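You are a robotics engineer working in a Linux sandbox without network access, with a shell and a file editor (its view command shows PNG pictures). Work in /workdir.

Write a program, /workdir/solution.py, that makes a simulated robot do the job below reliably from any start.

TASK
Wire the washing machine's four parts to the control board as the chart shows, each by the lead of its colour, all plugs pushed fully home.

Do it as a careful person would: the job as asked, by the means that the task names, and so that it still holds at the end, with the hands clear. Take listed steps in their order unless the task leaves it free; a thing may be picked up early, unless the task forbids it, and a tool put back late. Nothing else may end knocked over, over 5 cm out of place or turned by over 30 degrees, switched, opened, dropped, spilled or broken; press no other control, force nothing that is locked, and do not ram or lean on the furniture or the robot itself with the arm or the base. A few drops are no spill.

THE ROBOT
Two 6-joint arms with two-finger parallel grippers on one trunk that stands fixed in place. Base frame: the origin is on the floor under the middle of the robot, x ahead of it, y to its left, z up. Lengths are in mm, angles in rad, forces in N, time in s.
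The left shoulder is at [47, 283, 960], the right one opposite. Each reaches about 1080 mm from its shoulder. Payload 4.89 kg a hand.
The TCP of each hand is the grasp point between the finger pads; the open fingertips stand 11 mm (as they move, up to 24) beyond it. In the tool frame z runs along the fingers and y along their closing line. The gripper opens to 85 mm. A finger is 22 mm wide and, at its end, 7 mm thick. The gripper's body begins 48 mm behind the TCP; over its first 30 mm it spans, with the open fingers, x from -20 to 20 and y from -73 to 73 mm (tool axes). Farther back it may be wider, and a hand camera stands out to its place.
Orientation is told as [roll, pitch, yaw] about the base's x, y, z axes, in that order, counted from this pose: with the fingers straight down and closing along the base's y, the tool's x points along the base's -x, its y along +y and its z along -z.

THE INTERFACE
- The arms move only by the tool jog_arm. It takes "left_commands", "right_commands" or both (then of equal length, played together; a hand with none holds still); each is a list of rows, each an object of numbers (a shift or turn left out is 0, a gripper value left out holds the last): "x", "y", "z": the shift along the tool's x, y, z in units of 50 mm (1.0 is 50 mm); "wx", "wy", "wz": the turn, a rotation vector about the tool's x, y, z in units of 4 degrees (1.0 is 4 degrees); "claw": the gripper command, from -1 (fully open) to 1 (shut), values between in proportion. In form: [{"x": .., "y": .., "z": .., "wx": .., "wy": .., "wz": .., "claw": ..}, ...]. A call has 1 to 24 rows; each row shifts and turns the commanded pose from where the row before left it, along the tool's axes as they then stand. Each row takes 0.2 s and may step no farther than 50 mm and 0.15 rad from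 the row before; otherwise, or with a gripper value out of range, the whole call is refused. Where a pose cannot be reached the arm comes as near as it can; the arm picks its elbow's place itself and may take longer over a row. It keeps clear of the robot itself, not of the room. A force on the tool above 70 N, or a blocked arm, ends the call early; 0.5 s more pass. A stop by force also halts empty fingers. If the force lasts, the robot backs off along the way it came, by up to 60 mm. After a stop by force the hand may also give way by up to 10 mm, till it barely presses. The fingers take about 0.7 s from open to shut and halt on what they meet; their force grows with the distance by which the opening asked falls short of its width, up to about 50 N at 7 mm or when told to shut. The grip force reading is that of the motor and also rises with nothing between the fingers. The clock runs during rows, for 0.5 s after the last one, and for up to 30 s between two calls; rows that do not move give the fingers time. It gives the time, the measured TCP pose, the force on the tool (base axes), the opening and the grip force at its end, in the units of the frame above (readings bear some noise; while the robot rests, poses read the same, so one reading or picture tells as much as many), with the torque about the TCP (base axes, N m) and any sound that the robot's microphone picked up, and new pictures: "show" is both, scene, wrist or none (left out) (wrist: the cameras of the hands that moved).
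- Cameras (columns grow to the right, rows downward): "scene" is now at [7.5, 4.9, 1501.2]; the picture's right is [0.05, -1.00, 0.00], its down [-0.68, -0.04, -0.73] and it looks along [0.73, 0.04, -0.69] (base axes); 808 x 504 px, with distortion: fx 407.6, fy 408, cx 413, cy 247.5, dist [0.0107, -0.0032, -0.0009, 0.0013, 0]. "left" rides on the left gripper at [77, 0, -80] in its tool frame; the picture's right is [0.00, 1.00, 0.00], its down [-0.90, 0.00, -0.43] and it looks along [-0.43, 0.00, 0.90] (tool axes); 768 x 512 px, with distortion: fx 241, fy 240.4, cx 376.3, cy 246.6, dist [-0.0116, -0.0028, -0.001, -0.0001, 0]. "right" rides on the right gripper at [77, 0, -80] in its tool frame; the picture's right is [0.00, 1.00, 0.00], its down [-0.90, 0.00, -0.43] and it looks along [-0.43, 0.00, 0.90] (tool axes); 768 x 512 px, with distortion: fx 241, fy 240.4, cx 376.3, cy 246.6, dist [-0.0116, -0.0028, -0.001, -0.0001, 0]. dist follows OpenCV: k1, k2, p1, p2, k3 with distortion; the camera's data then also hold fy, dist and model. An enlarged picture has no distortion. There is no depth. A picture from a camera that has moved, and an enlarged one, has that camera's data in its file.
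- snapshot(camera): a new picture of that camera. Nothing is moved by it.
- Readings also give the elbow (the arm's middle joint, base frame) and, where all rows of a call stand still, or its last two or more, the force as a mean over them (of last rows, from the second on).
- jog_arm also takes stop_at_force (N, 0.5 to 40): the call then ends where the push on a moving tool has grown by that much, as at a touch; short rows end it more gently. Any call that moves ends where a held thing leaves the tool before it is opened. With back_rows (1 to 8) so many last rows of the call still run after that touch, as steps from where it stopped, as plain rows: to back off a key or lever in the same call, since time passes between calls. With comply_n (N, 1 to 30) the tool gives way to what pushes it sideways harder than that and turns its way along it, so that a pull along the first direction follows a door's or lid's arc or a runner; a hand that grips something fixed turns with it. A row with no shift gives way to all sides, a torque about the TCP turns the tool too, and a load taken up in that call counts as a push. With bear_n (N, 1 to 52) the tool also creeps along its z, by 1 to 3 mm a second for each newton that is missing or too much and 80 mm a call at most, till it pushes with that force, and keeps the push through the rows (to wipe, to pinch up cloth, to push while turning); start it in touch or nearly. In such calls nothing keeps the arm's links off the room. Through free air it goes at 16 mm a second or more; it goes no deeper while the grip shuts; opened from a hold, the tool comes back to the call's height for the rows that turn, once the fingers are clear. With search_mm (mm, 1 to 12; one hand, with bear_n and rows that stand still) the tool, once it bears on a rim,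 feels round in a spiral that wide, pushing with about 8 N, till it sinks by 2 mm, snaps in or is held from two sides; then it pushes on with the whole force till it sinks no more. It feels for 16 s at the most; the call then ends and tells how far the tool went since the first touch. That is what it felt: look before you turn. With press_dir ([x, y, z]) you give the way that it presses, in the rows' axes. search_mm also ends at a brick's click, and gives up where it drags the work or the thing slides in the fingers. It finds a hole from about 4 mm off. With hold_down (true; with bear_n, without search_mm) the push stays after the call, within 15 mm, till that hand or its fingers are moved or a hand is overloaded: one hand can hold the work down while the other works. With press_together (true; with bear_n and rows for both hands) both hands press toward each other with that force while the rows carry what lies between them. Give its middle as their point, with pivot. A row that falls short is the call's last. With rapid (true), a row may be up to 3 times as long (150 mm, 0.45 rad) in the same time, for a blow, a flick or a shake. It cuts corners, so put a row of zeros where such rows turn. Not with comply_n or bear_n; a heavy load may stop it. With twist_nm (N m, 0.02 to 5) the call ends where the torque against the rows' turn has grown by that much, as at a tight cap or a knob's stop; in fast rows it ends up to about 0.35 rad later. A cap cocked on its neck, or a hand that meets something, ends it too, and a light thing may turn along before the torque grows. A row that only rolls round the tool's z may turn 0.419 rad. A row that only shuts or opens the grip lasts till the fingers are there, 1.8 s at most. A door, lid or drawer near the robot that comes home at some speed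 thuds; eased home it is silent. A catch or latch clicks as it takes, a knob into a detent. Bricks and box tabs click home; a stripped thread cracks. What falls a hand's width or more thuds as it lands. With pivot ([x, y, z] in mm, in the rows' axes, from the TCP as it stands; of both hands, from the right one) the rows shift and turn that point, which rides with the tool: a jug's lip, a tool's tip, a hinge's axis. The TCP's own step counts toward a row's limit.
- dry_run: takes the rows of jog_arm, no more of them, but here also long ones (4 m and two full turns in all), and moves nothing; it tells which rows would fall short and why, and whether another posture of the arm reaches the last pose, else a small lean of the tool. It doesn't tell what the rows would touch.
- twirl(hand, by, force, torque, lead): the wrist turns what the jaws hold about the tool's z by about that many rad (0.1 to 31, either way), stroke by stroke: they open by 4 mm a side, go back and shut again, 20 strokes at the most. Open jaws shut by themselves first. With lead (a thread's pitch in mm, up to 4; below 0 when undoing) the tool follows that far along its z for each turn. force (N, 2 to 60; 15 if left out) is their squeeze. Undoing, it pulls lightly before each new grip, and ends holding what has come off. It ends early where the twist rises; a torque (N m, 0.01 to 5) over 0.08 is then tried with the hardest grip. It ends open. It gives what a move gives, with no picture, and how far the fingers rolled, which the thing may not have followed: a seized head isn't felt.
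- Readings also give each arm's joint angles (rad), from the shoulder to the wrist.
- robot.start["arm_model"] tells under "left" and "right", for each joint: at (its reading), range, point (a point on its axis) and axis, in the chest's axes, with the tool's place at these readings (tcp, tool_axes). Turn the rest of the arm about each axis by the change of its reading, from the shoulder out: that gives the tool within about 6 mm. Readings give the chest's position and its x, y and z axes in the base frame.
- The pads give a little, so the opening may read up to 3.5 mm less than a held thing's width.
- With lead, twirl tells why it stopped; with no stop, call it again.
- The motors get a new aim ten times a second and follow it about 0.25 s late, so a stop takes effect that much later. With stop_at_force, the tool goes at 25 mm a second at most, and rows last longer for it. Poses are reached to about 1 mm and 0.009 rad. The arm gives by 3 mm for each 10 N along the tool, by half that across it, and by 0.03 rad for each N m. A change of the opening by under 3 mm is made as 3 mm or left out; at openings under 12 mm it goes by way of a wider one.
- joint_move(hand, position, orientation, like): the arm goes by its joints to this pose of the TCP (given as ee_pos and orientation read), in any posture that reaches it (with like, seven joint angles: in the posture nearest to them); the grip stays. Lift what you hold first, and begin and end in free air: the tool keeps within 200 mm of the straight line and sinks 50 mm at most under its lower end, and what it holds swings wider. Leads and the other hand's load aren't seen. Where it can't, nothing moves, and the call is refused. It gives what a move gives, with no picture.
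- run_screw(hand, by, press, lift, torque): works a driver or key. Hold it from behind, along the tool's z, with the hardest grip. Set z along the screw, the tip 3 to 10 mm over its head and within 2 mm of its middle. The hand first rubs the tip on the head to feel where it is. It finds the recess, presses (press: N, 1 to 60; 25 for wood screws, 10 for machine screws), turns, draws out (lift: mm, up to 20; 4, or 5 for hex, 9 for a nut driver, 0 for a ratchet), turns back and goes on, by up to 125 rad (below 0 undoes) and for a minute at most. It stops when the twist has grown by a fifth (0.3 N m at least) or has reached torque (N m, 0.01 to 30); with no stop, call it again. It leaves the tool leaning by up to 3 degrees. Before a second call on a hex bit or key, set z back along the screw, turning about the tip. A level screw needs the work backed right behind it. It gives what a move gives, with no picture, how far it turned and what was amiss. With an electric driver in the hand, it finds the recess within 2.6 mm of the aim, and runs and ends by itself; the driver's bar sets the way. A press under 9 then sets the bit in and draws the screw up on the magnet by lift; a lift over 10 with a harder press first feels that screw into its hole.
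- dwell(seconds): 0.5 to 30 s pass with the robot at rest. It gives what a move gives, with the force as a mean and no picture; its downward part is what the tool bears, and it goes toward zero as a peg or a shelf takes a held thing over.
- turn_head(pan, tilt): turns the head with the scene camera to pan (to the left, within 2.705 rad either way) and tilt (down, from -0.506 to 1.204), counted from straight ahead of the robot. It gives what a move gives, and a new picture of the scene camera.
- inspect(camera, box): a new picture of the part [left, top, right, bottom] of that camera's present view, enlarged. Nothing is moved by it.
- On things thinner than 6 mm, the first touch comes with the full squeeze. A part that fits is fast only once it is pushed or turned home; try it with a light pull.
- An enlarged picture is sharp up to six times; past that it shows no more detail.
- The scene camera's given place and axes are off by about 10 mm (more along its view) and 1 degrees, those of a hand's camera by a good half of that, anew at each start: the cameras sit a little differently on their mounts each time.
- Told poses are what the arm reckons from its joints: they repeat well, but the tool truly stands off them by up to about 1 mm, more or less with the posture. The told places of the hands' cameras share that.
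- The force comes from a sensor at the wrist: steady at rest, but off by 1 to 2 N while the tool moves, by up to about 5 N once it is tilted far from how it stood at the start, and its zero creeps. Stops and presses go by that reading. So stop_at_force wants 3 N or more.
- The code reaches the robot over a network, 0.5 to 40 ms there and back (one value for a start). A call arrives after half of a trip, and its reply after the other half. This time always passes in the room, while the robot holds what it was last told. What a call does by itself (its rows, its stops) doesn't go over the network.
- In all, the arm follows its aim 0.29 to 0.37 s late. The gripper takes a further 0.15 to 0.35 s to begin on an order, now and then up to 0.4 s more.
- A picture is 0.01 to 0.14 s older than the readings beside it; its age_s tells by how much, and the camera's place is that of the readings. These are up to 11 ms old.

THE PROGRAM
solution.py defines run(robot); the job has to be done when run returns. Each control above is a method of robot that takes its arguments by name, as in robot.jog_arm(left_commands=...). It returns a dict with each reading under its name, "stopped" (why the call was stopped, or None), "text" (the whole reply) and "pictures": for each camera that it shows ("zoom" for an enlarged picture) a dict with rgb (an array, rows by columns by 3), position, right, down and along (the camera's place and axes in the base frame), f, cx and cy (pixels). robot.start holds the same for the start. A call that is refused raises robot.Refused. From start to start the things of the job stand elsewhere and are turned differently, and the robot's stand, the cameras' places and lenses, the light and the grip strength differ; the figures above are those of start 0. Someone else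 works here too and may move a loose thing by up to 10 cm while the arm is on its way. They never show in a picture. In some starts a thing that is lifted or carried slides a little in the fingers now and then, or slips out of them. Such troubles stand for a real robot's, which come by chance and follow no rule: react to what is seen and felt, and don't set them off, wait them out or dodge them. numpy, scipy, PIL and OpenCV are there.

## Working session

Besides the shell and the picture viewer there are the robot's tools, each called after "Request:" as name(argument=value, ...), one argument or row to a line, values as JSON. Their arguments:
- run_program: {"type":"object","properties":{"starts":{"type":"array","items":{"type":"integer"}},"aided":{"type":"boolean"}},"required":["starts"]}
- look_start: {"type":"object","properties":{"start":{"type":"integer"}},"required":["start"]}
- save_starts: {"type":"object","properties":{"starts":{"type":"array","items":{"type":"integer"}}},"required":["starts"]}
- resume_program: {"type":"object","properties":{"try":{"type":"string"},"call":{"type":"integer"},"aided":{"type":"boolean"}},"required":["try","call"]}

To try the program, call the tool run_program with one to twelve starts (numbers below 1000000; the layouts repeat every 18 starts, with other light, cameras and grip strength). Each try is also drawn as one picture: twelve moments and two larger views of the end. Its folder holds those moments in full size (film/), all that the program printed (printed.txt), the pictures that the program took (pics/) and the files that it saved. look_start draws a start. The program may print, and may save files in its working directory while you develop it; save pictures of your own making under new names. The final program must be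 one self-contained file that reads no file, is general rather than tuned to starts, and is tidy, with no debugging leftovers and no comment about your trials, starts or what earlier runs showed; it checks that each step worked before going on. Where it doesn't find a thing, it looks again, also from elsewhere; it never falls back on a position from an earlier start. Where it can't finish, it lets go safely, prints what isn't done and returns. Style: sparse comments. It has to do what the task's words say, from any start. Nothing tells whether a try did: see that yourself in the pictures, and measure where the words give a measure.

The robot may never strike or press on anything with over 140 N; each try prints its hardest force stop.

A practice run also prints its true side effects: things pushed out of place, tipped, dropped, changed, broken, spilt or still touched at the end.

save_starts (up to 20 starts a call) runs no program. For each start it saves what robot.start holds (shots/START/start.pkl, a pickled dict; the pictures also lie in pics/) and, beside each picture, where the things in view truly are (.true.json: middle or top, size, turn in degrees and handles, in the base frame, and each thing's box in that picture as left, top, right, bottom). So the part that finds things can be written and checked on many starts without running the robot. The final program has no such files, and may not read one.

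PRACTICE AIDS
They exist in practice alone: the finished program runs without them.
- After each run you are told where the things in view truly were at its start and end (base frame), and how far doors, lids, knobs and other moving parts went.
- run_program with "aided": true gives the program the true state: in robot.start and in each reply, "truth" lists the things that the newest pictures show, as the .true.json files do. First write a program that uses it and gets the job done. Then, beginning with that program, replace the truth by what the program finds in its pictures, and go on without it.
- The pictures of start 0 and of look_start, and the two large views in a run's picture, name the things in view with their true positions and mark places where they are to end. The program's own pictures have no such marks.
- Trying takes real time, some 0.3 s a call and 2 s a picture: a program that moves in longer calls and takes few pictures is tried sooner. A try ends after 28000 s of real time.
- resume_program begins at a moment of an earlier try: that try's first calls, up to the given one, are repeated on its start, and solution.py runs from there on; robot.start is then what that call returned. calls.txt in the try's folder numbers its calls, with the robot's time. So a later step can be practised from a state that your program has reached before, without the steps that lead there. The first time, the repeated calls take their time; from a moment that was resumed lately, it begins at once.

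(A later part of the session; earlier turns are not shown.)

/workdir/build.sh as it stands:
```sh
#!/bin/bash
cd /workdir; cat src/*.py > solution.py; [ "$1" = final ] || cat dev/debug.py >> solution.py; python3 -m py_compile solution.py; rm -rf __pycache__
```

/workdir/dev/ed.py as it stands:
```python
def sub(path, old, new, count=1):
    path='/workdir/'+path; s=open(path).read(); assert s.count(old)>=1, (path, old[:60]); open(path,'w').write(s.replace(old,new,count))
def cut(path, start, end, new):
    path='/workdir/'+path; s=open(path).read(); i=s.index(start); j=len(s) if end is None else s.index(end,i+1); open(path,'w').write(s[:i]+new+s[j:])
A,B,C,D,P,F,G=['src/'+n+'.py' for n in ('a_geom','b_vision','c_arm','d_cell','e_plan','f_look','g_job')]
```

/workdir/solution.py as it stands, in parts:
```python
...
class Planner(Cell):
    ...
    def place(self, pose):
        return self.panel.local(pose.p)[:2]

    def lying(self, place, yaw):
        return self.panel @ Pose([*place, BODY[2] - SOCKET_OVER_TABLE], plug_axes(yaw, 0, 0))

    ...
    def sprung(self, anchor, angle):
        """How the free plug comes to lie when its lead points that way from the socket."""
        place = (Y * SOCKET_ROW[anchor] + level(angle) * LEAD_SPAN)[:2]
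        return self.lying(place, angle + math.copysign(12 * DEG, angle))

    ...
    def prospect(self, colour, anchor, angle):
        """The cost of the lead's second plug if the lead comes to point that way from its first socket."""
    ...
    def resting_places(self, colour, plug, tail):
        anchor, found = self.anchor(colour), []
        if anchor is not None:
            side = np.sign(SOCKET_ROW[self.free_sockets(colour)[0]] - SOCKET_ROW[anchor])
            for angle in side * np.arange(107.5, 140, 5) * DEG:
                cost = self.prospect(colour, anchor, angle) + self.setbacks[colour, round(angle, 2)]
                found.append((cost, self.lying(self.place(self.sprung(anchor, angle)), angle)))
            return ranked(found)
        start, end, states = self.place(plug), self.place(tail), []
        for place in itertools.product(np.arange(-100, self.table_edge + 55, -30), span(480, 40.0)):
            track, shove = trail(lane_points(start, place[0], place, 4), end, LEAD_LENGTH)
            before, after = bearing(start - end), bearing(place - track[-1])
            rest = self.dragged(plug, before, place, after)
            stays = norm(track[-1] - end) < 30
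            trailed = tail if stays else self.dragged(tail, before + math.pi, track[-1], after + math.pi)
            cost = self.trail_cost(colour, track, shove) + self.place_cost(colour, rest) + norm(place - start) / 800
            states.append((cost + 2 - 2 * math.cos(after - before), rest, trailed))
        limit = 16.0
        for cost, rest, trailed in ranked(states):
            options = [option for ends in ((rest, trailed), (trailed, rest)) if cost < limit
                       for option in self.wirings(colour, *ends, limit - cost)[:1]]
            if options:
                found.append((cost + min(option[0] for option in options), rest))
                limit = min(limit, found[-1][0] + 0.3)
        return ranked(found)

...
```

Request:
run_program(
  starts=[192,193,194,195,196,197,199,200,201,202,204,208],
)

```text
start 192: the program ran to its end; ended at 815 s after 319 calls; force stops 0; side effects: none; picture: runs/051_start192/film.png
truly, at the start (base frame, mm): red lead middle [757.0, -273.0, 743.0]; red plug middle [766.0, -97.0, 747.0], turned -3.0 degrees; red plug middle [749.0, -449.0, 747.0], turned 177.0 degrees; blue lead middle [659.0, 228.0, 743.0]; blue plug middle [673.0, 404.0, 747.0], turned -5.0 degrees; blue plug middle [644.0, 52.0, 747.0], turned 175.0 degrees; yellow lead middle [733.0, -209.0, 743.0]; yellow plug middle [756.0, -34.0, 747.0], turned -7.0 degrees; yellow plug middle [710.0, -384.0, 747.0], turned 173.0 degrees; green lead middle [717.0, 132.0, 743.0]; green plug middle [724.0, 308.0, 747.0], turned -2.0 degrees; green plug middle [709.0, -45.0, 747.0], turned 178.0 degrees
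truly, at the end (base frame, mm): red lead middle [834.0, 142.0, 858.0]; red plug middle [840.0, 265.0, 796.0], turned 0.0 degrees; red plug middle [840.0, 14.0, 796.0], turned -180.0 degrees; blue lead middle [883.0, 71.0, 822.0]; blue plug middle [840.0, 160.0, 796.0], turned -1.0 degrees; blue plug middle [839.0, -34.0, 796.0], turned 180.0 degrees; yellow lead middle [817.0, -65.0, 835.0]; yellow plug middle [840.0, 62.0, 796.0], turned 0.0 degrees; yellow plug middle [840.0, -180.0, 796.0], turned 180.0 degrees; green lead middle [866.0, -163.0, 855.0]; green plug middle [840.0, -82.0, 796.0], turned 180.0 degrees; green plug middle [840.0, -280.0, 796.0], turned 180.0 degrees
all four leads are wired

start 193: the program ran to its end; ended at 825 s after 321 calls; force stops 0; side effects: none; picture: runs/051_start193/film.png
truly, at the start (base frame, mm): red lead middle [753.0, -234.0, 743.0]; red plug middle [751.0, -57.0, 747.0], turned 1.0 degrees; red plug middle [755.0, -410.0, 747.0], turned -179.0 degrees; blue lead middle [671.0, 241.0, 743.0]; blue plug middle [660.0, 417.0, 747.0], turned 3.0 degrees; blue plug middle [681.0, 64.0, 747.0], turned -177.0 degrees; yellow lead middle [664.0, -210.0, 743.0]; yellow plug middle [676.0, -34.0, 747.0], turned -4.0 degrees; yellow plug middle [652.0, -386.0, 747.0], turned 176.0 degrees; green lead middle [754.0, 214.0, 743.0]; green plug middle [762.0, 391.0, 747.0], turned -3.0 degrees; green plug middle [745.0, 38.0, 747.0], turned 177.0 degrees
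truly, at the end (base frame, mm): red lead middle [853.0, 142.0, 860.0]; red plug middle [840.0, 265.0, 796.0], turned 0.0 degrees; red plug middle [840.0, 14.0, 796.0], turned 180.0 degrees; blue lead middle [885.0, 74.0, 838.0]; blue plug middle [840.0, 160.0, 796.0], turned 0.0 degrees; blue plug middle [839.0, -34.0, 796.0], turned 180.0 degrees; yellow lead middle [835.0, -63.0, 866.0]; yellow plug middle [840.0, 62.0, 796.0], turned 0.0 degrees; yellow plug middle [840.0, -180.0, 796.0], turned 179.0 degrees; green lead middle [847.0, -190.0, 878.0]; green plug middle [840.0, -82.0, 796.0], turned 0.0 degrees; green plug middle [840.0, -280.0, 796.0], turned 180.0 degrees
all four leads are wired

start 194: the program ran to its end; ended at 929 s after 366 calls; force stops 0; side effects: none; picture: runs/051_start194/film.png
truly, at the start (base frame, mm): red lead middle [758.0, -339.0, 743.0]; red plug middle [736.0, -164.0, 747.0], turned 7.0 degrees; red plug middle [781.0, -514.0, 747.0], turned -173.0 degrees; blue lead middle [795.0, 260.0, 748.0]; blue plug middle [831.0, 433.0, 747.0], turned -12.0 degrees; blue plug middle [759.0, 87.0, 747.0], turned 168.0 degrees; yellow lead middle [685.0, -330.0, 743.0]; yellow plug middle [675.0, -154.0, 747.0], turned 3.0 degrees; yellow plug middle [695.0, -506.0, 747.0], turned -177.0 degrees; green lead middle [690.0, 103.0, 743.0]; green plug middle [702.0, 279.0, 747.0], turned -4.0 degrees; green plug middle [677.0, -73.0, 747.0], turned 176.0 degrees
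truly, at the end (base frame, mm): red lead middle [854.0, 92.0, 859.0]; red plug middle [840.0, 215.0, 796.0], turned 0.0 degrees; red plug middle [840.0, -36.0, 796.0], turned -180.0 degrees; blue lead middle [833.0, 19.0, 877.0]; blue plug middle [840.0, 110.0, 796.0], turned 0.0 degrees; blue plug middle [840.0, -84.0, 796.0], turned -180.0 degrees; yellow lead middle [823.0, -117.0, 857.0]; yellow plug middle [840.0, 12.0, 796.0], turned 0.0 degrees; yellow plug middle [839.0, -230.0, 796.0], turned -180.0 degrees; green lead middle [815.0, -209.0, 840.0]; green plug middle [839.0, -132.0, 796.0], turned 0.0 degrees; green plug middle [840.0, -330.0, 796.0], turned -180.0 degrees
the plug has slipped out of the fingers
all four leads are wired

start 195: the program ran to its end; ended at 1079 s after 436 calls; force stops 0; side effects: none; picture: runs/051_start195/film.png
truly, at the start (base frame, mm): red lead middle [720.0, -213.0, 744.0]; red plug middle [723.0, -38.0, 747.0], turned 0.0 degrees; red plug middle [732.0, -384.0, 748.0], turned -168.0 degrees; blue lead middle [672.0, 216.0, 743.0]; blue plug middle [685.0, 392.0, 747.0], turned -4.0 degrees; blue plug middle [660.0, 40.0, 747.0], turned 176.0 degrees; yellow lead middle [695.0, -290.0, 744.0]; yellow plug middle [701.0, -114.0, 747.0], turned -2.0 degrees; yellow plug middle [690.0, -465.0, 747.0], turned 178.0 degrees; green lead middle [757.0, 254.0, 743.0]; green plug middle [784.0, 428.0, 747.0], turned -9.0 degrees; green plug middle [730.0, 79.0, 747.0], turned 171.0 degrees
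truly, at the end (base frame, mm): red lead middle [851.0, 142.0, 862.0]; red plug middle [840.0, 264.0, 796.0], turned 0.0 degrees; red plug middle [840.0, 14.0, 796.0], turned 180.0 degrees; blue lead middle [887.0, 72.0, 838.0]; blue plug middle [840.0, 160.0, 796.0], turned -1.0 degrees; blue plug middle [840.0, -34.0, 796.0], turned 180.0 degrees; yellow lead middle [836.0, -64.0, 867.0]; yellow plug middle [840.0, 61.0, 796.0], turned 0.0 degrees; yellow plug middle [840.0, -180.0, 796.0], turned -180.0 degrees; green lead middle [863.0, -164.0, 852.0]; green plug middle [840.0, -82.0, 796.0], turned 180.0 degrees; green plug middle [840.0, -280.0, 796.0], turned 180.0 degrees
the plug has slipped out of the fingers
all four leads are wired

start 196: the program ran to its end; ended at 937 s after 369 calls; force stops 0; side effects: none; picture: runs/051_start196/film.png
truly, at the start (base frame, mm): red lead middle [755.0, -151.0, 743.0]; red plug middle [721.0, 23.0, 747.0], turned 11.0 degrees; red plug middle [788.0, -324.0, 747.0], turned -169.0 degrees; blue lead middle [771.0, 389.0, 743.0]; blue plug middle [782.0, 565.0, 747.0], turned -4.0 degrees; blue plug middle [760.0, 213.0, 747.0], turned 176.0 degrees; yellow lead middle [694.0, -65.0, 743.0]; yellow plug middle [705.0, 111.0, 747.0], turned -4.0 degrees; yellow plug middle [686.0, -241.0, 747.0], turned 177.0 degrees; green lead middle [687.0, 222.0, 743.0]; green plug middle [717.0, 395.0, 747.0], turned -10.0 degrees; green plug middle [655.0, 48.0, 747.0], turned 170.0 degrees
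truly, at the end (base frame, mm): red lead middle [856.0, 242.0, 856.0]; red plug middle [840.0, 365.0, 796.0], turned 0.0 degrees; red plug middle [841.0, 114.0, 796.0], turned -180.0 degrees; blue lead middle [858.0, 170.0, 876.0]; blue plug middle [840.0, 259.0, 796.0], turned 0.0 degrees; blue plug middle [840.0, 66.0, 796.0], turned 180.0 degrees; yellow lead middle [831.0, 42.0, 866.0]; yellow plug middle [840.0, 161.0, 796.0], turned 0.0 degrees; yellow plug middle [840.0, -80.0, 796.0], turned -180.0 degrees; green lead middle [822.0, -99.0, 827.0]; green plug middle [840.0, 17.0, 796.0], turned 0.0 degrees; green plug middle [840.0, -180.0, 796.0], turned -180.0 degrees
the plug has slipped out of the fingers
the plug has slipped out of the fingers
all four leads are wired

start 197: the program ran to its end; ended at 957 s after 377 calls; force stops 0; side effects: none; picture: runs/051_start197/film.png
truly, at the start (base frame, mm): red lead middle [762.0, -283.0, 743.0]; red plug middle [764.0, -107.0, 747.0], turned -1.0 degrees; red plug middle [760.0, -459.0, 747.0], turned 179.0 degrees; blue lead middle [647.0, 208.0, 743.0]; blue plug middle [656.0, 384.0, 747.0], turned -3.0 degrees; blue plug middle [638.0, 31.0, 747.0], turned 177.0 degrees; yellow lead middle [737.0, -222.0, 743.0]; yellow plug middle [750.0, -46.0, 747.0], turned -4.0 degrees; yellow plug middle [725.0, -398.0, 747.0], turned 176.0 degrees; green lead middle [701.0, 189.0, 743.0]; green plug middle [719.0, 364.0, 747.0], turned -6.0 degrees; green plug middle [681.0, 13.0, 747.0], turned 174.0 degrees
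truly, at the end (base frame, mm): red lead middle [837.0, 141.0, 862.0]; red plug middle [840.0, 264.0, 796.0], turned 0.0 degrees; red plug middle [839.0, 14.0, 796.0], turned 180.0 degrees; blue lead middle [851.0, 61.0, 831.0]; blue plug middle [840.0, 160.0, 796.0], turned 0.0 degrees; blue plug middle [839.0, -35.0, 796.0], turned -180.0 degrees; yellow lead middle [847.0, -60.0, 867.0]; yellow plug middle [840.0, 62.0, 796.0], turned 0.0 degrees; yellow plug middle [840.0, -180.0, 796.0], turned -180.0 degrees; green lead middle [843.0, -190.0, 878.0]; green plug middle [840.0, -82.0, 796.0], turned 0.0 degrees; green plug middle [840.0, -280.0, 796.0], turned 180.0 degrees
all four leads are wired

start 199: the program ran to its end; ended at 934 s after 357 calls; force stops 0; side effects: none; picture: runs/051_start199/film.png
truly, at the start (base frame, mm): red lead middle [824.0, -335.0, 743.0]; red plug middle [804.0, -159.0, 747.0], turned 7.0 degrees; red plug middle [845.0, -510.0, 747.0], turned -173.0 degrees; blue lead middle [703.0, 118.0, 743.0]; blue plug middle [691.0, 294.0, 747.0], turned 4.0 degrees; blue plug middle [715.0, -58.0, 747.0], turned -176.0 degrees; yellow lead middle [749.0, -405.0, 743.0]; yellow plug middle [706.0, -234.0, 747.0], turned 14.0 degrees; yellow plug middle [793.0, -576.0, 747.0], turned -166.0 degrees; green lead middle [823.0, 170.0, 743.0]; green plug middle [843.0, 346.0, 747.0], turned -5.0 degrees; green plug middle [811.0, -6.0, 747.0], turned 175.0 degrees
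truly, at the end (base frame, mm): red lead middle [902.0, 42.0, 861.0]; red plug middle [890.0, 165.0, 796.0], turned 0.0 degrees; red plug middle [890.0, -86.0, 796.0], turned 180.0 degrees; blue lead middle [934.0, -42.0, 849.0]; blue plug middle [890.0, 60.0, 796.0], turned 0.0 degrees; blue plug middle [890.0, -134.0, 796.0], turned -180.0 degrees; yellow lead middle [885.0, -161.0, 867.0]; yellow plug middle [890.0, -38.0, 796.0], turned 0.0 degrees; yellow plug middle [890.0, -280.0, 796.0], turned 180.0 degrees; green lead middle [889.0, -289.0, 878.0]; green plug middle [890.0, -182.0, 796.0], turned 0.0 degrees; green plug middle [890.0, -380.0, 796.0], turned 180.0 degrees
all four leads are wired

start 200: the program ran to its end; ended at 920 s after 362 calls; force stops 0; side effects: none; picture: runs/051_start200/film.png
truly, at the start (base frame, mm): red lead middle [789.0, -375.0, 743.0]; red plug middle [750.0, -202.0, 747.0], turned 15.0 degrees; red plug middle [838.0, -544.0, 747.0], turned -165.0 degrees; blue lead middle [658.0, 143.0, 743.0]; blue plug middle [670.0, 319.0, 747.0], turned -4.0 degrees; blue plug middle [647.0, -33.0, 747.0], turned 176.0 degrees; yellow lead middle [678.0, -310.0, 743.0]; yellow plug middle [705.0, -135.0, 747.0], turned -9.0 degrees; yellow plug middle [651.0, -484.0, 747.0], turned 171.0 degrees; green lead middle [664.0, 59.0, 744.0]; green plug middle [655.0, 235.0, 747.0], turned -2.0 degrees; green plug middle [643.0, -118.0, 747.0], turned 178.0 degrees
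truly, at the end (base frame, mm): red lead middle [833.0, 41.0, 861.0]; red plug middle [840.0, 165.0, 796.0], turned 0.0 degrees; red plug middle [840.0, -86.0, 796.0], turned -180.0 degrees; blue lead middle [880.0, -26.0, 853.0]; blue plug middle [840.0, 60.0, 796.0], turned 0.0 degrees; blue plug middle [840.0, -134.0, 796.0], turned 180.0 degrees; yellow lead middle [823.0, -163.0, 852.0]; yellow plug middle [840.0, -38.0, 796.0], turned 0.0 degrees; yellow plug middle [840.0, -281.0, 796.0], turned 180.0 degrees; green lead middle [862.0, -287.0, 874.0]; green plug middle [840.0, -182.0, 796.0], turned 0.0 degrees; green plug middle [840.0, -381.0, 796.0], turned -180.0 degrees
all four leads are wired

start 201: the program ran to its end; ended at 1442 s after 599 calls; force stops 0; side effects: none; picture: runs/051_start201/film.png
truly, at the start (base frame, mm): red lead middle [742.0, -142.0, 743.0]; red plug middle [692.0, 27.0, 747.0], turned 13.0 degrees; red plug middle [771.0, -317.0, 747.0], turned -167.0 degrees; blue lead middle [738.0, 295.0, 743.0]; blue plug middle [748.0, 471.0, 747.0], turned -3.0 degrees; blue plug middle [728.0, 119.0, 747.0], turned 177.0 degrees; yellow lead middle [758.0, -254.0, 745.0]; yellow plug middle [723.0, -78.0, 747.0], turned 15.0 degrees; yellow plug middle [813.0, -420.0, 747.0], turned -165.0 degrees; green lead middle [784.0, 241.0, 743.0]; green plug middle [800.0, 416.0, 747.0], turned -5.0 degrees; green plug middle [768.0, 65.0, 747.0], turned 175.0 degrees
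truly, at the end (base frame, mm): red lead middle [909.0, 193.0, 858.0]; red plug middle [890.0, 315.0, 796.0], turned 0.0 degrees; red plug middle [890.0, 64.0, 796.0], turned 180.0 degrees; blue lead middle [930.0, 122.0, 854.0]; blue plug middle [890.0, 210.0, 796.0], turned 0.0 degrees; blue plug middle [890.0, 16.0, 796.0], turned -180.0 degrees; yellow lead middle [889.0, -13.0, 863.0]; yellow plug middle [890.0, 112.0, 796.0], turned 0.0 degrees; yellow plug middle [890.0, -130.0, 796.0], turned 180.0 degrees; green lead middle [901.0, -141.0, 877.0]; green plug middle [890.0, -32.0, 796.0], turned 0.0 degrees; green plug middle [890.0, -231.0, 796.0], turned 180.0 degrees
the yellow plug hasn't found its socket
the plug has slipped out of the fingers
the plug has slipped out of the fingers
all four leads are wired

start 202: the program ran to its end; ended at 1306 s after 528 calls; force stops 0; side effects: none; picture: runs/051_start202/film.png
truly, at the start (base frame, mm): red lead middle [784.0, -266.0, 743.0]; red plug middle [753.0, -92.0, 747.0], turned 10.0 degrees; red plug middle [816.0, -439.0, 747.0], turned -170.0 degrees; blue lead middle [741.0, 272.0, 743.0]; blue plug middle [805.0, 437.0, 747.0], turned -21.0 degrees; blue plug middle [677.0, 108.0, 747.0], turned 159.0 degrees; yellow lead middle [715.0, -313.0, 743.0]; yellow plug middle [670.0, -142.0, 747.0], turned 15.0 degrees; yellow plug middle [760.0, -484.0, 747.0], turned -165.0 degrees; green lead middle [712.0, 131.0, 744.0]; green plug middle [712.0, 308.0, 748.0], turned -1.0 degrees; green plug middle [712.0, -45.0, 747.0], turned 180.0 degrees
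truly, at the end (base frame, mm): red lead middle [861.0, 142.0, 842.0]; red plug middle [840.0, 265.0, 796.0], turned 0.0 degrees; red plug middle [840.0, 14.0, 796.0], turned 180.0 degrees; blue lead middle [872.0, 48.0, 857.0]; blue plug middle [840.0, 160.0, 796.0], turned 0.0 degrees; blue plug middle [840.0, -34.0, 796.0], turned 1.0 degrees; yellow lead middle [852.0, -60.0, 858.0]; yellow plug middle [840.0, 62.0, 796.0], turned 0.0 degrees; yellow plug middle [840.0, -180.0, 796.0], turned 180.0 degrees; green lead middle [850.0, -186.0, 878.0]; green plug middle [840.0, -82.0, 796.0], turned 0.0 degrees; green plug middle [840.0, -280.0, 796.0], turned 180.0 degrees
the plug has slipped out of the fingers
the plug has slipped out of the fingers
the plug has slipped out of the fingers
the plug has slipped out of the fingers
all four leads are wired

start 204: the program ran to its end; ended at 917 s after 361 calls; force stops 0; side effects: none; picture: runs/051_start204/film.png
truly, at the start (base frame, mm): red lead middle [816.0, -323.0, 743.0]; red plug middle [795.0, -148.0, 747.0], turned 7.0 degrees; red plug middle [837.0, -498.0, 747.0], turned -173.0 degrees; blue lead middle [750.0, 214.0, 743.0]; blue plug middle [747.0, 390.0, 747.0], turned 1.0 degrees; blue plug middle [752.0, 37.0, 747.0], turned -179.0 degrees; yellow lead middle [714.0, -242.0, 743.0]; yellow plug middle [695.0, -66.0, 747.0], turned 6.0 degrees; yellow plug middle [733.0, -417.0, 747.0], turned -174.0 degrees; green lead middle [776.0, 66.0, 743.0]; green plug middle [786.0, 241.0, 747.0], turned -6.0 degrees; green plug middle [748.0, -110.0, 747.0], turned 174.0 degrees
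truly, at the end (base frame, mm): red lead middle [889.0, 91.0, 862.0]; red plug middle [890.0, 215.0, 796.0], turned 0.0 degrees; red plug middle [890.0, -37.0, 796.0], turned 180.0 degrees; blue lead middle [933.0, 20.0, 852.0]; blue plug middle [890.0, 110.0, 796.0], turned 0.0 degrees; blue plug middle [890.0, -84.0, 796.0], turned 180.0 degrees; yellow lead middle [885.0, -111.0, 862.0]; yellow plug middle [890.0, 12.0, 796.0], turned 0.0 degrees; yellow plug middle [890.0, -230.0, 796.0], turned 180.0 degrees; green lead middle [923.0, -217.0, 851.0]; green plug middle [890.0, -132.0, 796.0], turned 180.0 degrees; green plug middle [890.0, -330.0, 796.0], turned 180.0 degrees
all four leads are wired

start 208: the program ran to its end; ended at 946 s after 376 calls; force stops 0; side effects: none; picture: runs/051_start208/film.png
truly, at the start (base frame, mm): red lead middle [787.0, -205.0, 743.0]; red plug middle [774.0, -29.0, 747.0], turned 4.0 degrees; red plug middle [800.0, -381.0, 747.0], turned -176.0 degrees; blue lead middle [727.0, 236.0, 743.0]; blue plug middle [757.0, 409.0, 747.0], turned -10.0 degrees; blue plug middle [696.0, 62.0, 747.0], turned 170.0 degrees; yellow lead middle [731.0, -276.0, 743.0]; yellow plug middle [724.0, -100.0, 747.0], turned 3.0 degrees; yellow plug middle [739.0, -452.0, 747.0], turned -177.0 degrees; green lead middle [823.0, 213.0, 743.0]; green plug middle [836.0, 390.0, 747.0], turned -3.0 degrees; green plug middle [817.0, 37.0, 747.0], turned 177.0 degrees
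truly, at the end (base frame, mm): red lead middle [909.0, 141.0, 853.0]; red plug middle [890.0, 265.0, 796.0], turned 0.0 degrees; red plug middle [890.0, 14.0, 796.0], turned -180.0 degrees; blue lead middle [898.0, 71.0, 878.0]; blue plug middle [890.0, 160.0, 796.0], turned 0.0 degrees; blue plug middle [890.0, -34.0, 796.0], turned -180.0 degrees; yellow lead middle [876.0, -64.0, 865.0]; yellow plug middle [890.0, 62.0, 796.0], turned 0.0 degrees; yellow plug middle [890.0, -180.0, 796.0], turned -180.0 degrees; green lead middle [913.0, -163.0, 855.0]; green plug middle [890.0, -82.0, 796.0], turned 180.0 degrees; green plug middle [890.0, -280.0, 796.0], turned 179.0 degrees
all four leads are wired
```

```bash
cd /workdir; md5sum solution.py; diff -r src /tmp/src_v12 && echo same; python3 dev/sum.py runs/051_start201 runs/051_start202 | cut -c1-230
```

```text
1025979adcf0fc58d0fabce8ee6caeec  solution.py
same
== runs/051_start201 PRINT all four leads are wired
@38 y (-77,-456,8|-75,0,0)0.71 0.5 r15w18 (29,-397,8|-47,-0,0) UNCROSS la0.79 o18.0
@57 y (-155,-139,8|114,-0,-1)0.66 4.3 r15w18 (-106,-133,8|98,-0,0) UNCROSS la0.81 o18.0
@76 b (-161,82,8|-93,0,-0)0.71 7.2 l15w18 (-130,-80,8|-89,-0,0) la0.76 o18.0
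@95 b (-130,-81,8|-84,0,0)0.70 5.4 r46w18 4 la0.81 o18.0 mg0.79 e-6 b30 <snap>
@122 b (-125,236,8|117,-0,0)0.66 4.4 l52w18 1 la0.75 o18.0 mg0.86 e-7 b30 <snap>
@149 r (-197,-15,8|103,0,-1)0.67 7.1 l15w18 (-160,280,8|93,-0,0) la0.77 o18.0
@169 r (-137,-61,8|-83,-0,1)0.71 5.0 l15w18 (-160,-80,8|-87,-0,0) la0.77 o18.0
@191 r (-159,-81,8|-86,0,1)0.69 3.6 r52w18 3 la0.81 o18.0 mg0.78 e-7 b30 <snap>
@219 r (-153,260,8|124,-0,0)0.65 1.7 l58w18 0 la0.82 o18.0 mg0.85 e-6 b30 <snap>
@246 g (-121,28,8|-95,0,1)0.64 5.8 r0w18 (-160,-320,8|-95,-0,0) la0.69 o18.0
@268 g (-137,24,8|85,0,-1)0.65 3.5 l52w18 5 la0.77 o18.0 mg0.80 e-6 b30 <snap>
@296 g (-147,-313,8|-130,-0,-0)0.69 2.1 r46w18 7 la0.81 o18.0 mg0.76 e-7 b30 <snap>
@323 y (33,-402,8|-30,0,-0)0.72 9.1 r15w18 (-100,-480,8|-56,-0,0) la0.79 o18.0
@345 y (-112,-158,8|81,0,0)0.75 10.1 r15w18 (-100,-120,8|79,-0,0) la0.80 o18.0
@365 y (-100,-118,8|79,0,0)0.73 9.7 r36fw18 6 la0.76 o18.0 tip-8 mg0.79 e8False[-96.0, -3.7] tip-8 mg0.80 e8False[-96.0, -3.7] PUTBACK !! the yellow plug hasn't found its socket
@390 y (-98,-150,8|54,-1,0)0.72 7.9 r15w18 (-100,-40,8|58,-0,0) la0.77 o18.0
@411 y (-99,-36,8|57,-1,0)0.71 6.9 l58w18 2 la0.74 o18.0 mg0.81 e-7 b30 <snap>
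@439 y (-127,-170,8|-141,0,-0)0.68 9.8 r15w18 (-169,-149,8|-128,-0,0) la0.78 o18.0
@458 y (-167,-149,8|-145,0,-0)0.71 4.0 r36fw18 6 la0.74 o18.0 STOP@472(the held thing left the tool; the comman) !! the plug has slipped out of the fingers
@478 y (-170,-143,8|-152,-0,-0)0.71 13.3 r15w18 (-169,-149,8|-128,-0,0) la0.80 o18.0
@497 y (-167,-148,8|-146,0,-0)0.71 17.8 r15w18 (-169,-149,8|-128,-0,0) la0.79 o18.0
@516 y (-166,-149,8|-144,-0,-0)0.71 4.6 r36fw18 6 la0.71 o18.0 STOP@530(the held thing left the tool; the comman) !! the plug has slipped out of the fingers
@535 y (-119,-163,10|-152,-7,-0)0.73 23.3 r15w18 (-169,-149,8|-128,-0,0) la0.85 o18.0
@554 y (-167,-149,8|-147,-0,-0)0.73 5.2 r36fw18 6 la0.71 o18.0 mg0.72 e-9 b30 <snap> g0:-0.29,0.00 g1:0.07,0.25 g2:-0.28,0.00 g3:0.35,0.25 g4:0.05,0.00 g5:0.73,0.00 g6:0.20,0.00 g7:0.41,0.00 !! all four leads are wired
== runs/051_start202 PRINT all four leads are wired
@38 r (-86,-83,8|100,0,-1)0.63 8.7 l0w18 (-100,280,8|95,-0,0) la0.78 o18.1 STOP@55
@60 r (-78,-62,8|-89,0,1)0.66 5.5 r46w18 3 la0.81 o18.1 mg0.77 STOP@78 b20 STOP@79(it sank and bears again, or is held from) e-8True[-0.2, 2.9] b30 b38 b36 <snap> BACK [-0.2  1.2 24.6] open 8.0
@94 r (-101,297,10|110,-11,-0)0.74 6.7 l58w18 0 la0.84 o18.1 mg0.82 e-6 b30 <snap>
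@120 g (-127,-31,8|-90,0,1)0.64 9.7 r15w18 (-100,-320,8|-88,-0,0) la0.74 o18.1
@140 g (-128,25,10|104,-10,0)0.71 10.4 l40w18 5 la0.78 o18.3 STOP@153(the held thing left the tool; the comman) !! the plug has slipped out of the fingers
@158 b (-132,-11,8|-122,0,-0)0.66 1.3 l15w18 (-166,5,8|-134,-0,0) UNCROSS la0.77 o18.1 <thud> STOP@173(the held thing left the tool; the comman) !! the plug has slipped out of the fingers
@178 g (-84,50,8|78,0,-1)0.67 6.6 l58w18 5 la0.76 o18.1 mg0.80 STOP@197 b20 STOP@198(it sank and bears again, or is held from) e-8 b30 b38 <snap>
@208 g (-71,-325,11|-106,-17,0)0.66 3.8 r58w18 7 la0.74 o18.1 mg0.82 e-7 b30 <snap>
@234 y (-169,-134,8|105,-0,-0)0.69 6.8 r15w18 (-160,120,8|96,-0,0) la0.75 o18.1
@255 y (-158,120,8|99,-0,-0)0.71 5.2 l58w18 2 la0.80 o18.1 mg0.76 e-6 b30 <snap>
@283 y (-102,-191,8|-119,0,-0)0.68 5.0 r46w18 6 la0.82 o18.1 mg0.80 e-7 b30 <snap>
@310 b (-134,-24,8|-111,-0,0)0.70 3.8 l15fw18 (-160,-240,8|-107,-0,0) la0.83[-0.9, -1.8] o18.1
@333 b (-99,101,8|83,-0,-1)0.75 2.4 l58w18 1 la0.78 o18.1 tip6 mg0.81 e-7 b30 <snap>
@361 b (-138,-77,8|-127,-0,0)0.69 4.0 l15fw18 (-149,-64,8|-123,-0,0) la0.83 o18.1
@383 b (-147,-66,8|-130,0,-0)0.67 2.5 l52w18 4 la0.84 o18.1 STOP@398(the held thing left the tool; the comman) !! the plug has slipped out of the fingers
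@403 b (-146,-70,8|-132,-0,-0)0.68 4.6 l46w18 4 la0.86 o18.1 STOP@419(the held thing left the tool; the comman) !! the plug has slipped out of the fingers
@424 b (-121,-88,8|-140,-3,-180)0.71 5.5 l15fw18 (-149,-64,8|-123,-0,0) la0.84[-1.1, -1.7] o18.1
@446 b (-147,-65,8|-151,0,0)0.68 5.8 l40w18 4 la0.87 o18.1 mg0.83 e-8 b30 <snap> STOP@470 STOP@471 g0:-0.28,0.05 g1:-0.19,0.30 g2:-0.28,0.25 g3:0.40,0.80 g4:-0.18,0.00 g5:0.09,0.00 g6:0.36,0.00 g7:-0.18,0.00 o15.3 b30 b38 b36 b52 
```

```bash
cd /workdir; grep -h "look_over_table" runs/051_*/trace.txt | grep -c .; grep -H "look_over_table" runs/051_*/trace.txt | grep -v "P \[\]" | sed 's/look_over_table.* P / P /' | cut -c1-120; grep -c HOIST runs/051_*/trace.txt; for r in runs/051_*; do grep look_at_seat $r/trace.txt | tail -8 | sed 's/.*-> //' | tr '\n' ' '; echo; done
```

```text
163
runs/051_start192/trace.txt:[67 160s]  P [('b', 17)]
runs/051_start192/trace.txt:[122 307s]  P [('g', -250)]
runs/051_start192/trace.txt:[198 500s]  P [('y', 26)]
runs/051_start192/trace.txt:[276 704s]  P [('r', 72)]
runs/051_start193/trace.txt:[67 171s]  P [('b', 13)]
runs/051_start193/trace.txt:[144 374s]  P [('r', 82)]
runs/051_start193/trace.txt:[221 571s]  P [('g', -151)]
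runs/051_start193/trace.txt:[277 711s]  P [('y', 39)]
runs/051_start194/trace.txt:[65 160s]  P [('g', -259)]
runs/051_start194/trace.txt:[142 365s]  P [('r', 72)]
runs/051_start194/trace.txt:[218 554s]  P [('y', 24)]
runs/051_start194/trace.txt:[323 818s]  P [('b', 6)]
runs/051_start195/trace.txt:[105 251s]  P [('b', 17)]
runs/051_start195/trace.txt:[182 448s]  P [('r', 73)]
runs/051_start195/trace.txt:[258 642s]  P [('g', -249)]
runs/051_start195/trace.txt:[277 687s]  P [('g', -226)]
runs/051_start195/trace.txt:[392 965s]  P [('y', 32)]
runs/051_start196/trace.txt:[66 167s]  P [('g', -235)]
runs/051_start196/trace.txt:[159 408s]  P [('r', 83)]
runs/051_start196/trace.txt:[235 608s]  P [('b', 57)]
runs/051_start196/trace.txt:[253 647s]  P [('b', 54)]
runs/051_start196/trace.txt:[326 823s]  P [('y', -129)]
runs/051_start197/trace.txt:[67 162s]  P [('b', 23)]
runs/051_start197/trace.txt:[144 363s]  P [('g', -155)]
runs/051_start197/trace.txt:[221 555s]  P [('y', 24)]
runs/051_start197/trace.txt:[299 760s]  P [('r', 74)]
runs/051_start199/trace.txt:[87 213s]  P [('b', 107)]
runs/051_start199/trace.txt:[163 420s]  P [('r', 70)]
runs/051_start199/trace.txt:[238 623s]  P [('g', -164)]
runs/051_start199/trace.txt:[313 815s]  P [('y', 17)]
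runs/051_start200/trace.txt:[84 203s]  P [('b', 6)]
runs/051_start200/trace.txt:[165 418s]  P [('g', -171)]
runs/051_start200/trace.txt:[243 612s]  P [('y', 25)]
runs/051_start200/trace.txt:[319 808s]  P [('r', 67)]
runs/051_start201/trace.txt:[122 294s]  P [('b', 25)]
runs/051_start201/trace.txt:[219 532s]  P [('r', 84)]
runs/051_start201/trace.txt:[296 727s]  P [('g', -149)]
runs/051_start201/trace.txt:[439 1080s]  P [('y', 30)]
runs/051_start201/trace.txt:[458 1120s]  P [('y', 40)]
runs/051_start201/trace.txt:[478 1164s]  P [('y', 41)]
runs/051_start201/trace.txt:[497 1202s]  P [('y', 40)]
runs/051_start201/trace.txt:[516 1240s]  P [('y', 40)]
runs/051_start201/trace.txt:[535 1283s]  P [('y', 20)]
runs/051_start201/trace.txt:[554 1322s]  P [('y', 40)]
runs/051_start202/trace.txt:[94 237s]  P [('r', 91)]
runs/051_start202/trace.txt:[208 528s]  P [('g', -179)]
runs/051_start202/trace.txt:[283 714s]  P [('y', 24)]
runs/051_start202/trace.txt:[361 911s]  P [('b', 117)]
runs/051_start202/trace.txt:[383 960s]  P [('b', 119)]
runs/051_start202/trace.txt:[403 1004s]  P [('b', 119)]
runs/051_start202/trace.txt:[424 1056s]  P [('b', 112)]
runs/051_start202/trace.txt:[446 1104s]  P [('b', 117)]
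runs/051_start204/trace.txt:[91 223s]  P [('g', -245)]
runs/051_start204/trace.txt:[166 417s]  P [('b', 18)]
runs/051_start204/trace.txt:[242 607s]  P [('y', 24)]
runs/051_start204/trace.txt:[318 804s]  P [('r', 72)]
runs/051_start208/trace.txt:[108 265s]  P [('r', 88)]
runs/051_start208/trace.txt:[183 450s]  P [('b', 22)]
runs/051_start208/trace.txt:[256 642s]  P [('g', -250)]
runs/051_start208/trace.txt:[332 830s]  P [('y', 33)]
runs/051_start192/trace.txt:0
runs/051_start193/trace.txt:0
runs/051_start194/trace.txt:0
runs/051_start195/trace.txt:0
runs/051_start196/trace.txt:0
runs/051_start197/trace.txt:0
runs/051_start199/trace.txt:0
runs/051_start200/trace.txt:0
runs/051_start201/trace.txt:0
runs/051_start202/trace.txt:0
runs/051_start204/trace.txt:0
runs/051_start208/trace.txt:0
(0.23, 0.05) (0.20, 0.25) (0.03, 0.05) (0.42, 0.00) (0.21, 0.10) (0.25, 0.20) (0.20, 0.00) (0.52, 0.00) 
(-0.02, 0.20) (0.15, 0.25) (0.42, 0.40) (0.30, 0.20) (0.06, 0.15) (-0.18, 0.10) (-0.07, 0.10) (0.43, 0.10) 
(0.25, 0.20) (-0.01, 0.25) (-0.10, 0.30) (-0.70, 0.15) (-0.78, 0.00) (-0.07, 0.00) (0.36, 0.35) (0.46, 0.00) 
(-0.15, 0.25) (-0.43, 0.20) (-0.36, 0.30) (-0.80, 0.05) (-0.09, 0.15) (-0.17, 0.05) (-0.05, 0.20) (0.28, 0.15) 
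(-0.70, 0.05) (-0.31, 0.35) (0.08, 0.35) (-0.41, 0.55) (-0.05, 0.40) (-0.82, 0.05) (-0.02, 0.05) (0.34, 0.00) 
(0.46, 0.05) (0.18, 0.40) (0.29, 0.15) (0.79, 0.25) (0.55, 0.20) (0.60, 0.00) (0.54, 0.20) (0.48, 0.00) 
(0.41, 0.25) (0.22, 0.20) (0.09, 0.00) (0.07, 0.10) (0.15, 0.15) (-0.39, 0.00) (0.31, 0.10) (0.23, 0.00) 
(-0.17, 0.20) (-0.14, 0.20) (-0.21, 0.25) (-0.66, 0.00) (0.17, 0.25) (-0.59, 0.00) (0.57, 0.35) (0.28, 0.20) 
(-0.29, 0.00) (0.07, 0.25) (-0.28, 0.00) (0.35, 0.25) (0.05, 0.00) (0.73, 0.00) (0.20, 0.00) (0.41, 0.00) 
(-0.36, 0.10) (-0.06, 0.25) (-0.18, 0.15) (-0.45, 0.00) (0.22, 0.00) (-0.09, 0.00) (-0.08, 0.00) (0.41, 0.00) 
(0.37, 0.00) (0.38, 0.30) (0.45, 0.05) (0.69, 0.15) (0.83, 0.00) (0.37, 0.00) (0.35, 0.25) (0.39, 0.00) 
(-0.20, 0.10) (0.10, 0.20) (0.09, 0.05) (0.36, 0.30) (0.05, 0.30) (0.14, 0.05) (0.30, 0.10) (0.32, 0.10) 
```

```bash
cd /workdir; grep -n "setbacks\[" src/*.py | cut -c1-150; python3 - <<'EOF'
exec(open('dev/ed.py').read())
sub(P,'''                cost = self.prospect(colour, anchor, angle) + self.setbacks[colour, round(angle, 2)]
                found.append((cost, self.lying(self.place(self.sprung(anchor, angle)), angle)))
''','''                rest = self.lying(self.place(self.sprung(anchor, angle)), angle)
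                found.append((self.prospect(colour, anchor, angle), rest))
''')
EOF
./build.sh final; python3 /tmp/lint.py; awk 'length>120' solution.py; grep -n -i "trial\|debug\|open(\|pickle\|trace\|truth" solution.py; diff /tmp/final_v11.py solution.py; cp solution.py /tmp/final_v12.py; rm -rf /tmp/src_v12; cp -r src /tmp/src_v12; md5sum solution.py
```

```text
src/e_plan.py:175:                    found.append((cost + self.setbacks[colour, grasp.kind], grasp))
src/e_plan.py:276:                cost = self.prospect(colour, anchor, angle) + self.setbacks[colour, round(angle, 2)]
src/e_plan.py:359:            move = cheapest(move, shift._replace(cost=shift.cost + 1.3 + 0.5 * self.setbacks[colour, "shifted"] ** 2))
src/e_plan.py:364:        return move._replace(cost=move.cost + 3 * self.setbacks[colour, "uncrossed"])
src/g_job.py:153:        self.setbacks[socket] += 1
src/g_job.py:187:                    self.setbacks["lost"] += arm.caught
src/g_job.py:201:        self.setbacks["unprepared"] += 1
src/g_job.py:234:        doubt = 5 * self.missed(spot) + self.setbacks[colour] / 2
src/g_job.py:244:            patient = [c for c in left if self.setbacks[c] < 6]
src/g_job.py:255:        self.setbacks["lost"] += 1
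src/g_job.py:272:        self.setbacks[colour, move.grasp.kind] += 0.6
src/g_job.py:276:            self.setbacks[colour, "uncrossed" if uncrossing else "shifted"] += 1
src/g_job.py:280:        self.setbacks[colour, move.grasp.kind] -= 0.6
src/g_job.py:287:                 if gap > usual + 1.5 or (self.setbacks[k] < 2 and (gap > usual + 0.75 or slit > 0.62))}
src/g_job.py:302:            self.setbacks[colour] += 1
src/g_job.py:308:                self.setbacks[colour] -= 1
src/g_job.py:315:            if not self.undone() or self.setbacks["lost"] > 2 or (not self.wiring and self.setbacks["unprepared"] > 4):
unused misses {'normals'}
unused hoist_way {'lane', 'colour'}
never used run
never used __matmul__
attrs unused set()
self attrs undefined {'DIRECTIONS'}
1486:        home = max(homes, key=lambda pose: np.trace(pose.R.T @ arm.aim.R))
919c919,922
<     """A way to take a plug, with the hand leaning over its cable; `grip` is the plug in the tool's axes."""
---
>     """A way to take a plug; the hand leans over its cable, or over its nose if `lean` is below 0.
> 
>     `grip` is the plug in the tool's axes.
>     """
923c926
<         R = tool_axes(math.pi * flipped, way * lean * DEG)
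---
>         R = tool_axes(math.pi * flipped, way * abs(lean) * DEG)
927c930,931
<         tool = Pose(corner + R @ [way * FINGER_HALF_WIDTH, 0, -FINGER_TIP], R)
---
>         mirror = Pose(np.zeros(3), turned(Z * math.pi * (lean < 0)))
>         tool = mirror @ Pose(corner + R @ [way * FINGER_HALF_WIDTH, 0, -FINGER_TIP], R)
985c989
<         self.on_panel, self.prospects = {}, {}
---
>         self.astray, self.prospects = {}, {}
1150c1154
<         """Tool poses that lift a lead off the panel till it hangs free and lay it out straight, or None."""
---
>         """Tool poses that lift a lead till it hangs free and lay it out straight, or None."""
1171,1172c1175,1176
<                 cost = self.prospect(colour, anchor, angle) + self.setbacks[colour, round(angle, 2)]
<                 found.append((cost, self.lying(self.place(self.sprung(anchor, angle)), angle)))
---
>                 rest = self.lying(self.place(self.sprung(anchor, angle)), angle)
>                 found.append((self.prospect(colour, anchor, angle), rest))
1192a1197,1198
>         if self.place(rest)[0] < self.table_edge + 30:
>             return None
1211c1217,1218
<         grasps = self.grasps(colour, plug, (15, 0, 35, 55), (False, True))
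---
>         nose_up = plug.R[2, 0] > 0.6
>         grasps = self.grasps(colour, plug, (-45, -55, -35, 0) if nose_up else (15, 0, 35, 55), (False, True))
1219c1226
<         found, foot = [], self.on_panel.get(colour, self.place(plug)[1])
---
>         found, foot = [], self.astray.get(colour, self.place(plug)[1])
1246c1253
<         if tail is not None and colour in self.on_panel:
---
>         if tail is not None and colour in self.astray:
1302d1308
<         among_sockets = (abs(flat[..., 0] - 50) < 60) & (abs(flat[..., 1]) < PANEL_END - 20)
1307,1316c1313,1315
<             if shift is None:
<                 if colour not in self.fixtures:
<                     self.fixtures[colour] = cv2.dilate(mask & over_panel, disc(3)) & (abs(flat[..., 1]) < PANEL_END)
<                 mask &= 1 - self.fixtures[colour]
<                 strewn = flat[(cv2.morphologyEx(mask, cv2.MORPH_OPEN, disc(1)) & among_sockets) > 0]
<                 self.on_panel.pop(colour, None)
<                 if len(strewn) > 250:
<                     self.on_panel[colour] = strewn[:, 1].mean()
<             else:
<                 mask = masks[colour]
---
>             if shift is None and colour not in self.fixtures:
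>                 self.fixtures[colour] = cv2.dilate(mask & over_panel, disc(3)) & (abs(flat[..., 1]) < PANEL_END)
>             mask = mask & (1 - self.fixtures[colour]) if shift is None else masks[colour]
1321a1321,1322
>             if shift is None:
>                 self.note_astray(colour, flat[cv2.morphologyEx(mask, cv2.MORPH_OPEN, disc(1)) > 0], plugs[colour])
1325a1327,1335
>     def note_astray(self, colour, points, plugs):
>         """Notes where along the row a lead lies among the sockets or hangs over the table's edge."""
>         u, v, _ = points.T
>         lacks_end = sum(self.place(plug)[0] > self.table_edge for plug in plugs) < 2
>         amiss = ((abs(u - 50) < 60) & (abs(v) < PANEL_END - 20)) | (lacks_end & (u < self.table_edge - 15))
>         self.astray.pop(colour, None)
>         if amiss.sum() > 250:
>             self.astray[colour] = v[amiss].mean()
> 
1631c1641
<         if tail is None or colour in self.on_panel or (colour == self.in_hand and not self.covered(colour)):
---
>         if tail is None or colour in self.astray or (colour == self.in_hand and not self.covered(colour)):
1643c1653
<         """The end to go for. A lead that has fallen on the panel comes first, and one that is begun is finished."""
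---
>         """The end to go for. A lead that has gone astray comes first, and one that is begun is finished."""
1648c1658
<             strewn = [c for c in patient if c in self.on_panel and self.anchor(c) is None and self.ends(c, spots[c])]
---
>             strewn = [c for c in patient if c in self.astray and self.anchor(c) is None and self.ends(c, spots[c])]
1677c1687
<         self.in_hand = None if uncrossing or (tail is not None and colour in self.on_panel) else colour
---
>         self.in_hand = None if uncrossing or (tail is not None and colour in self.astray) else colour
cc7393abdee10d3fccb0bfbb08d202e4  solution.py
```

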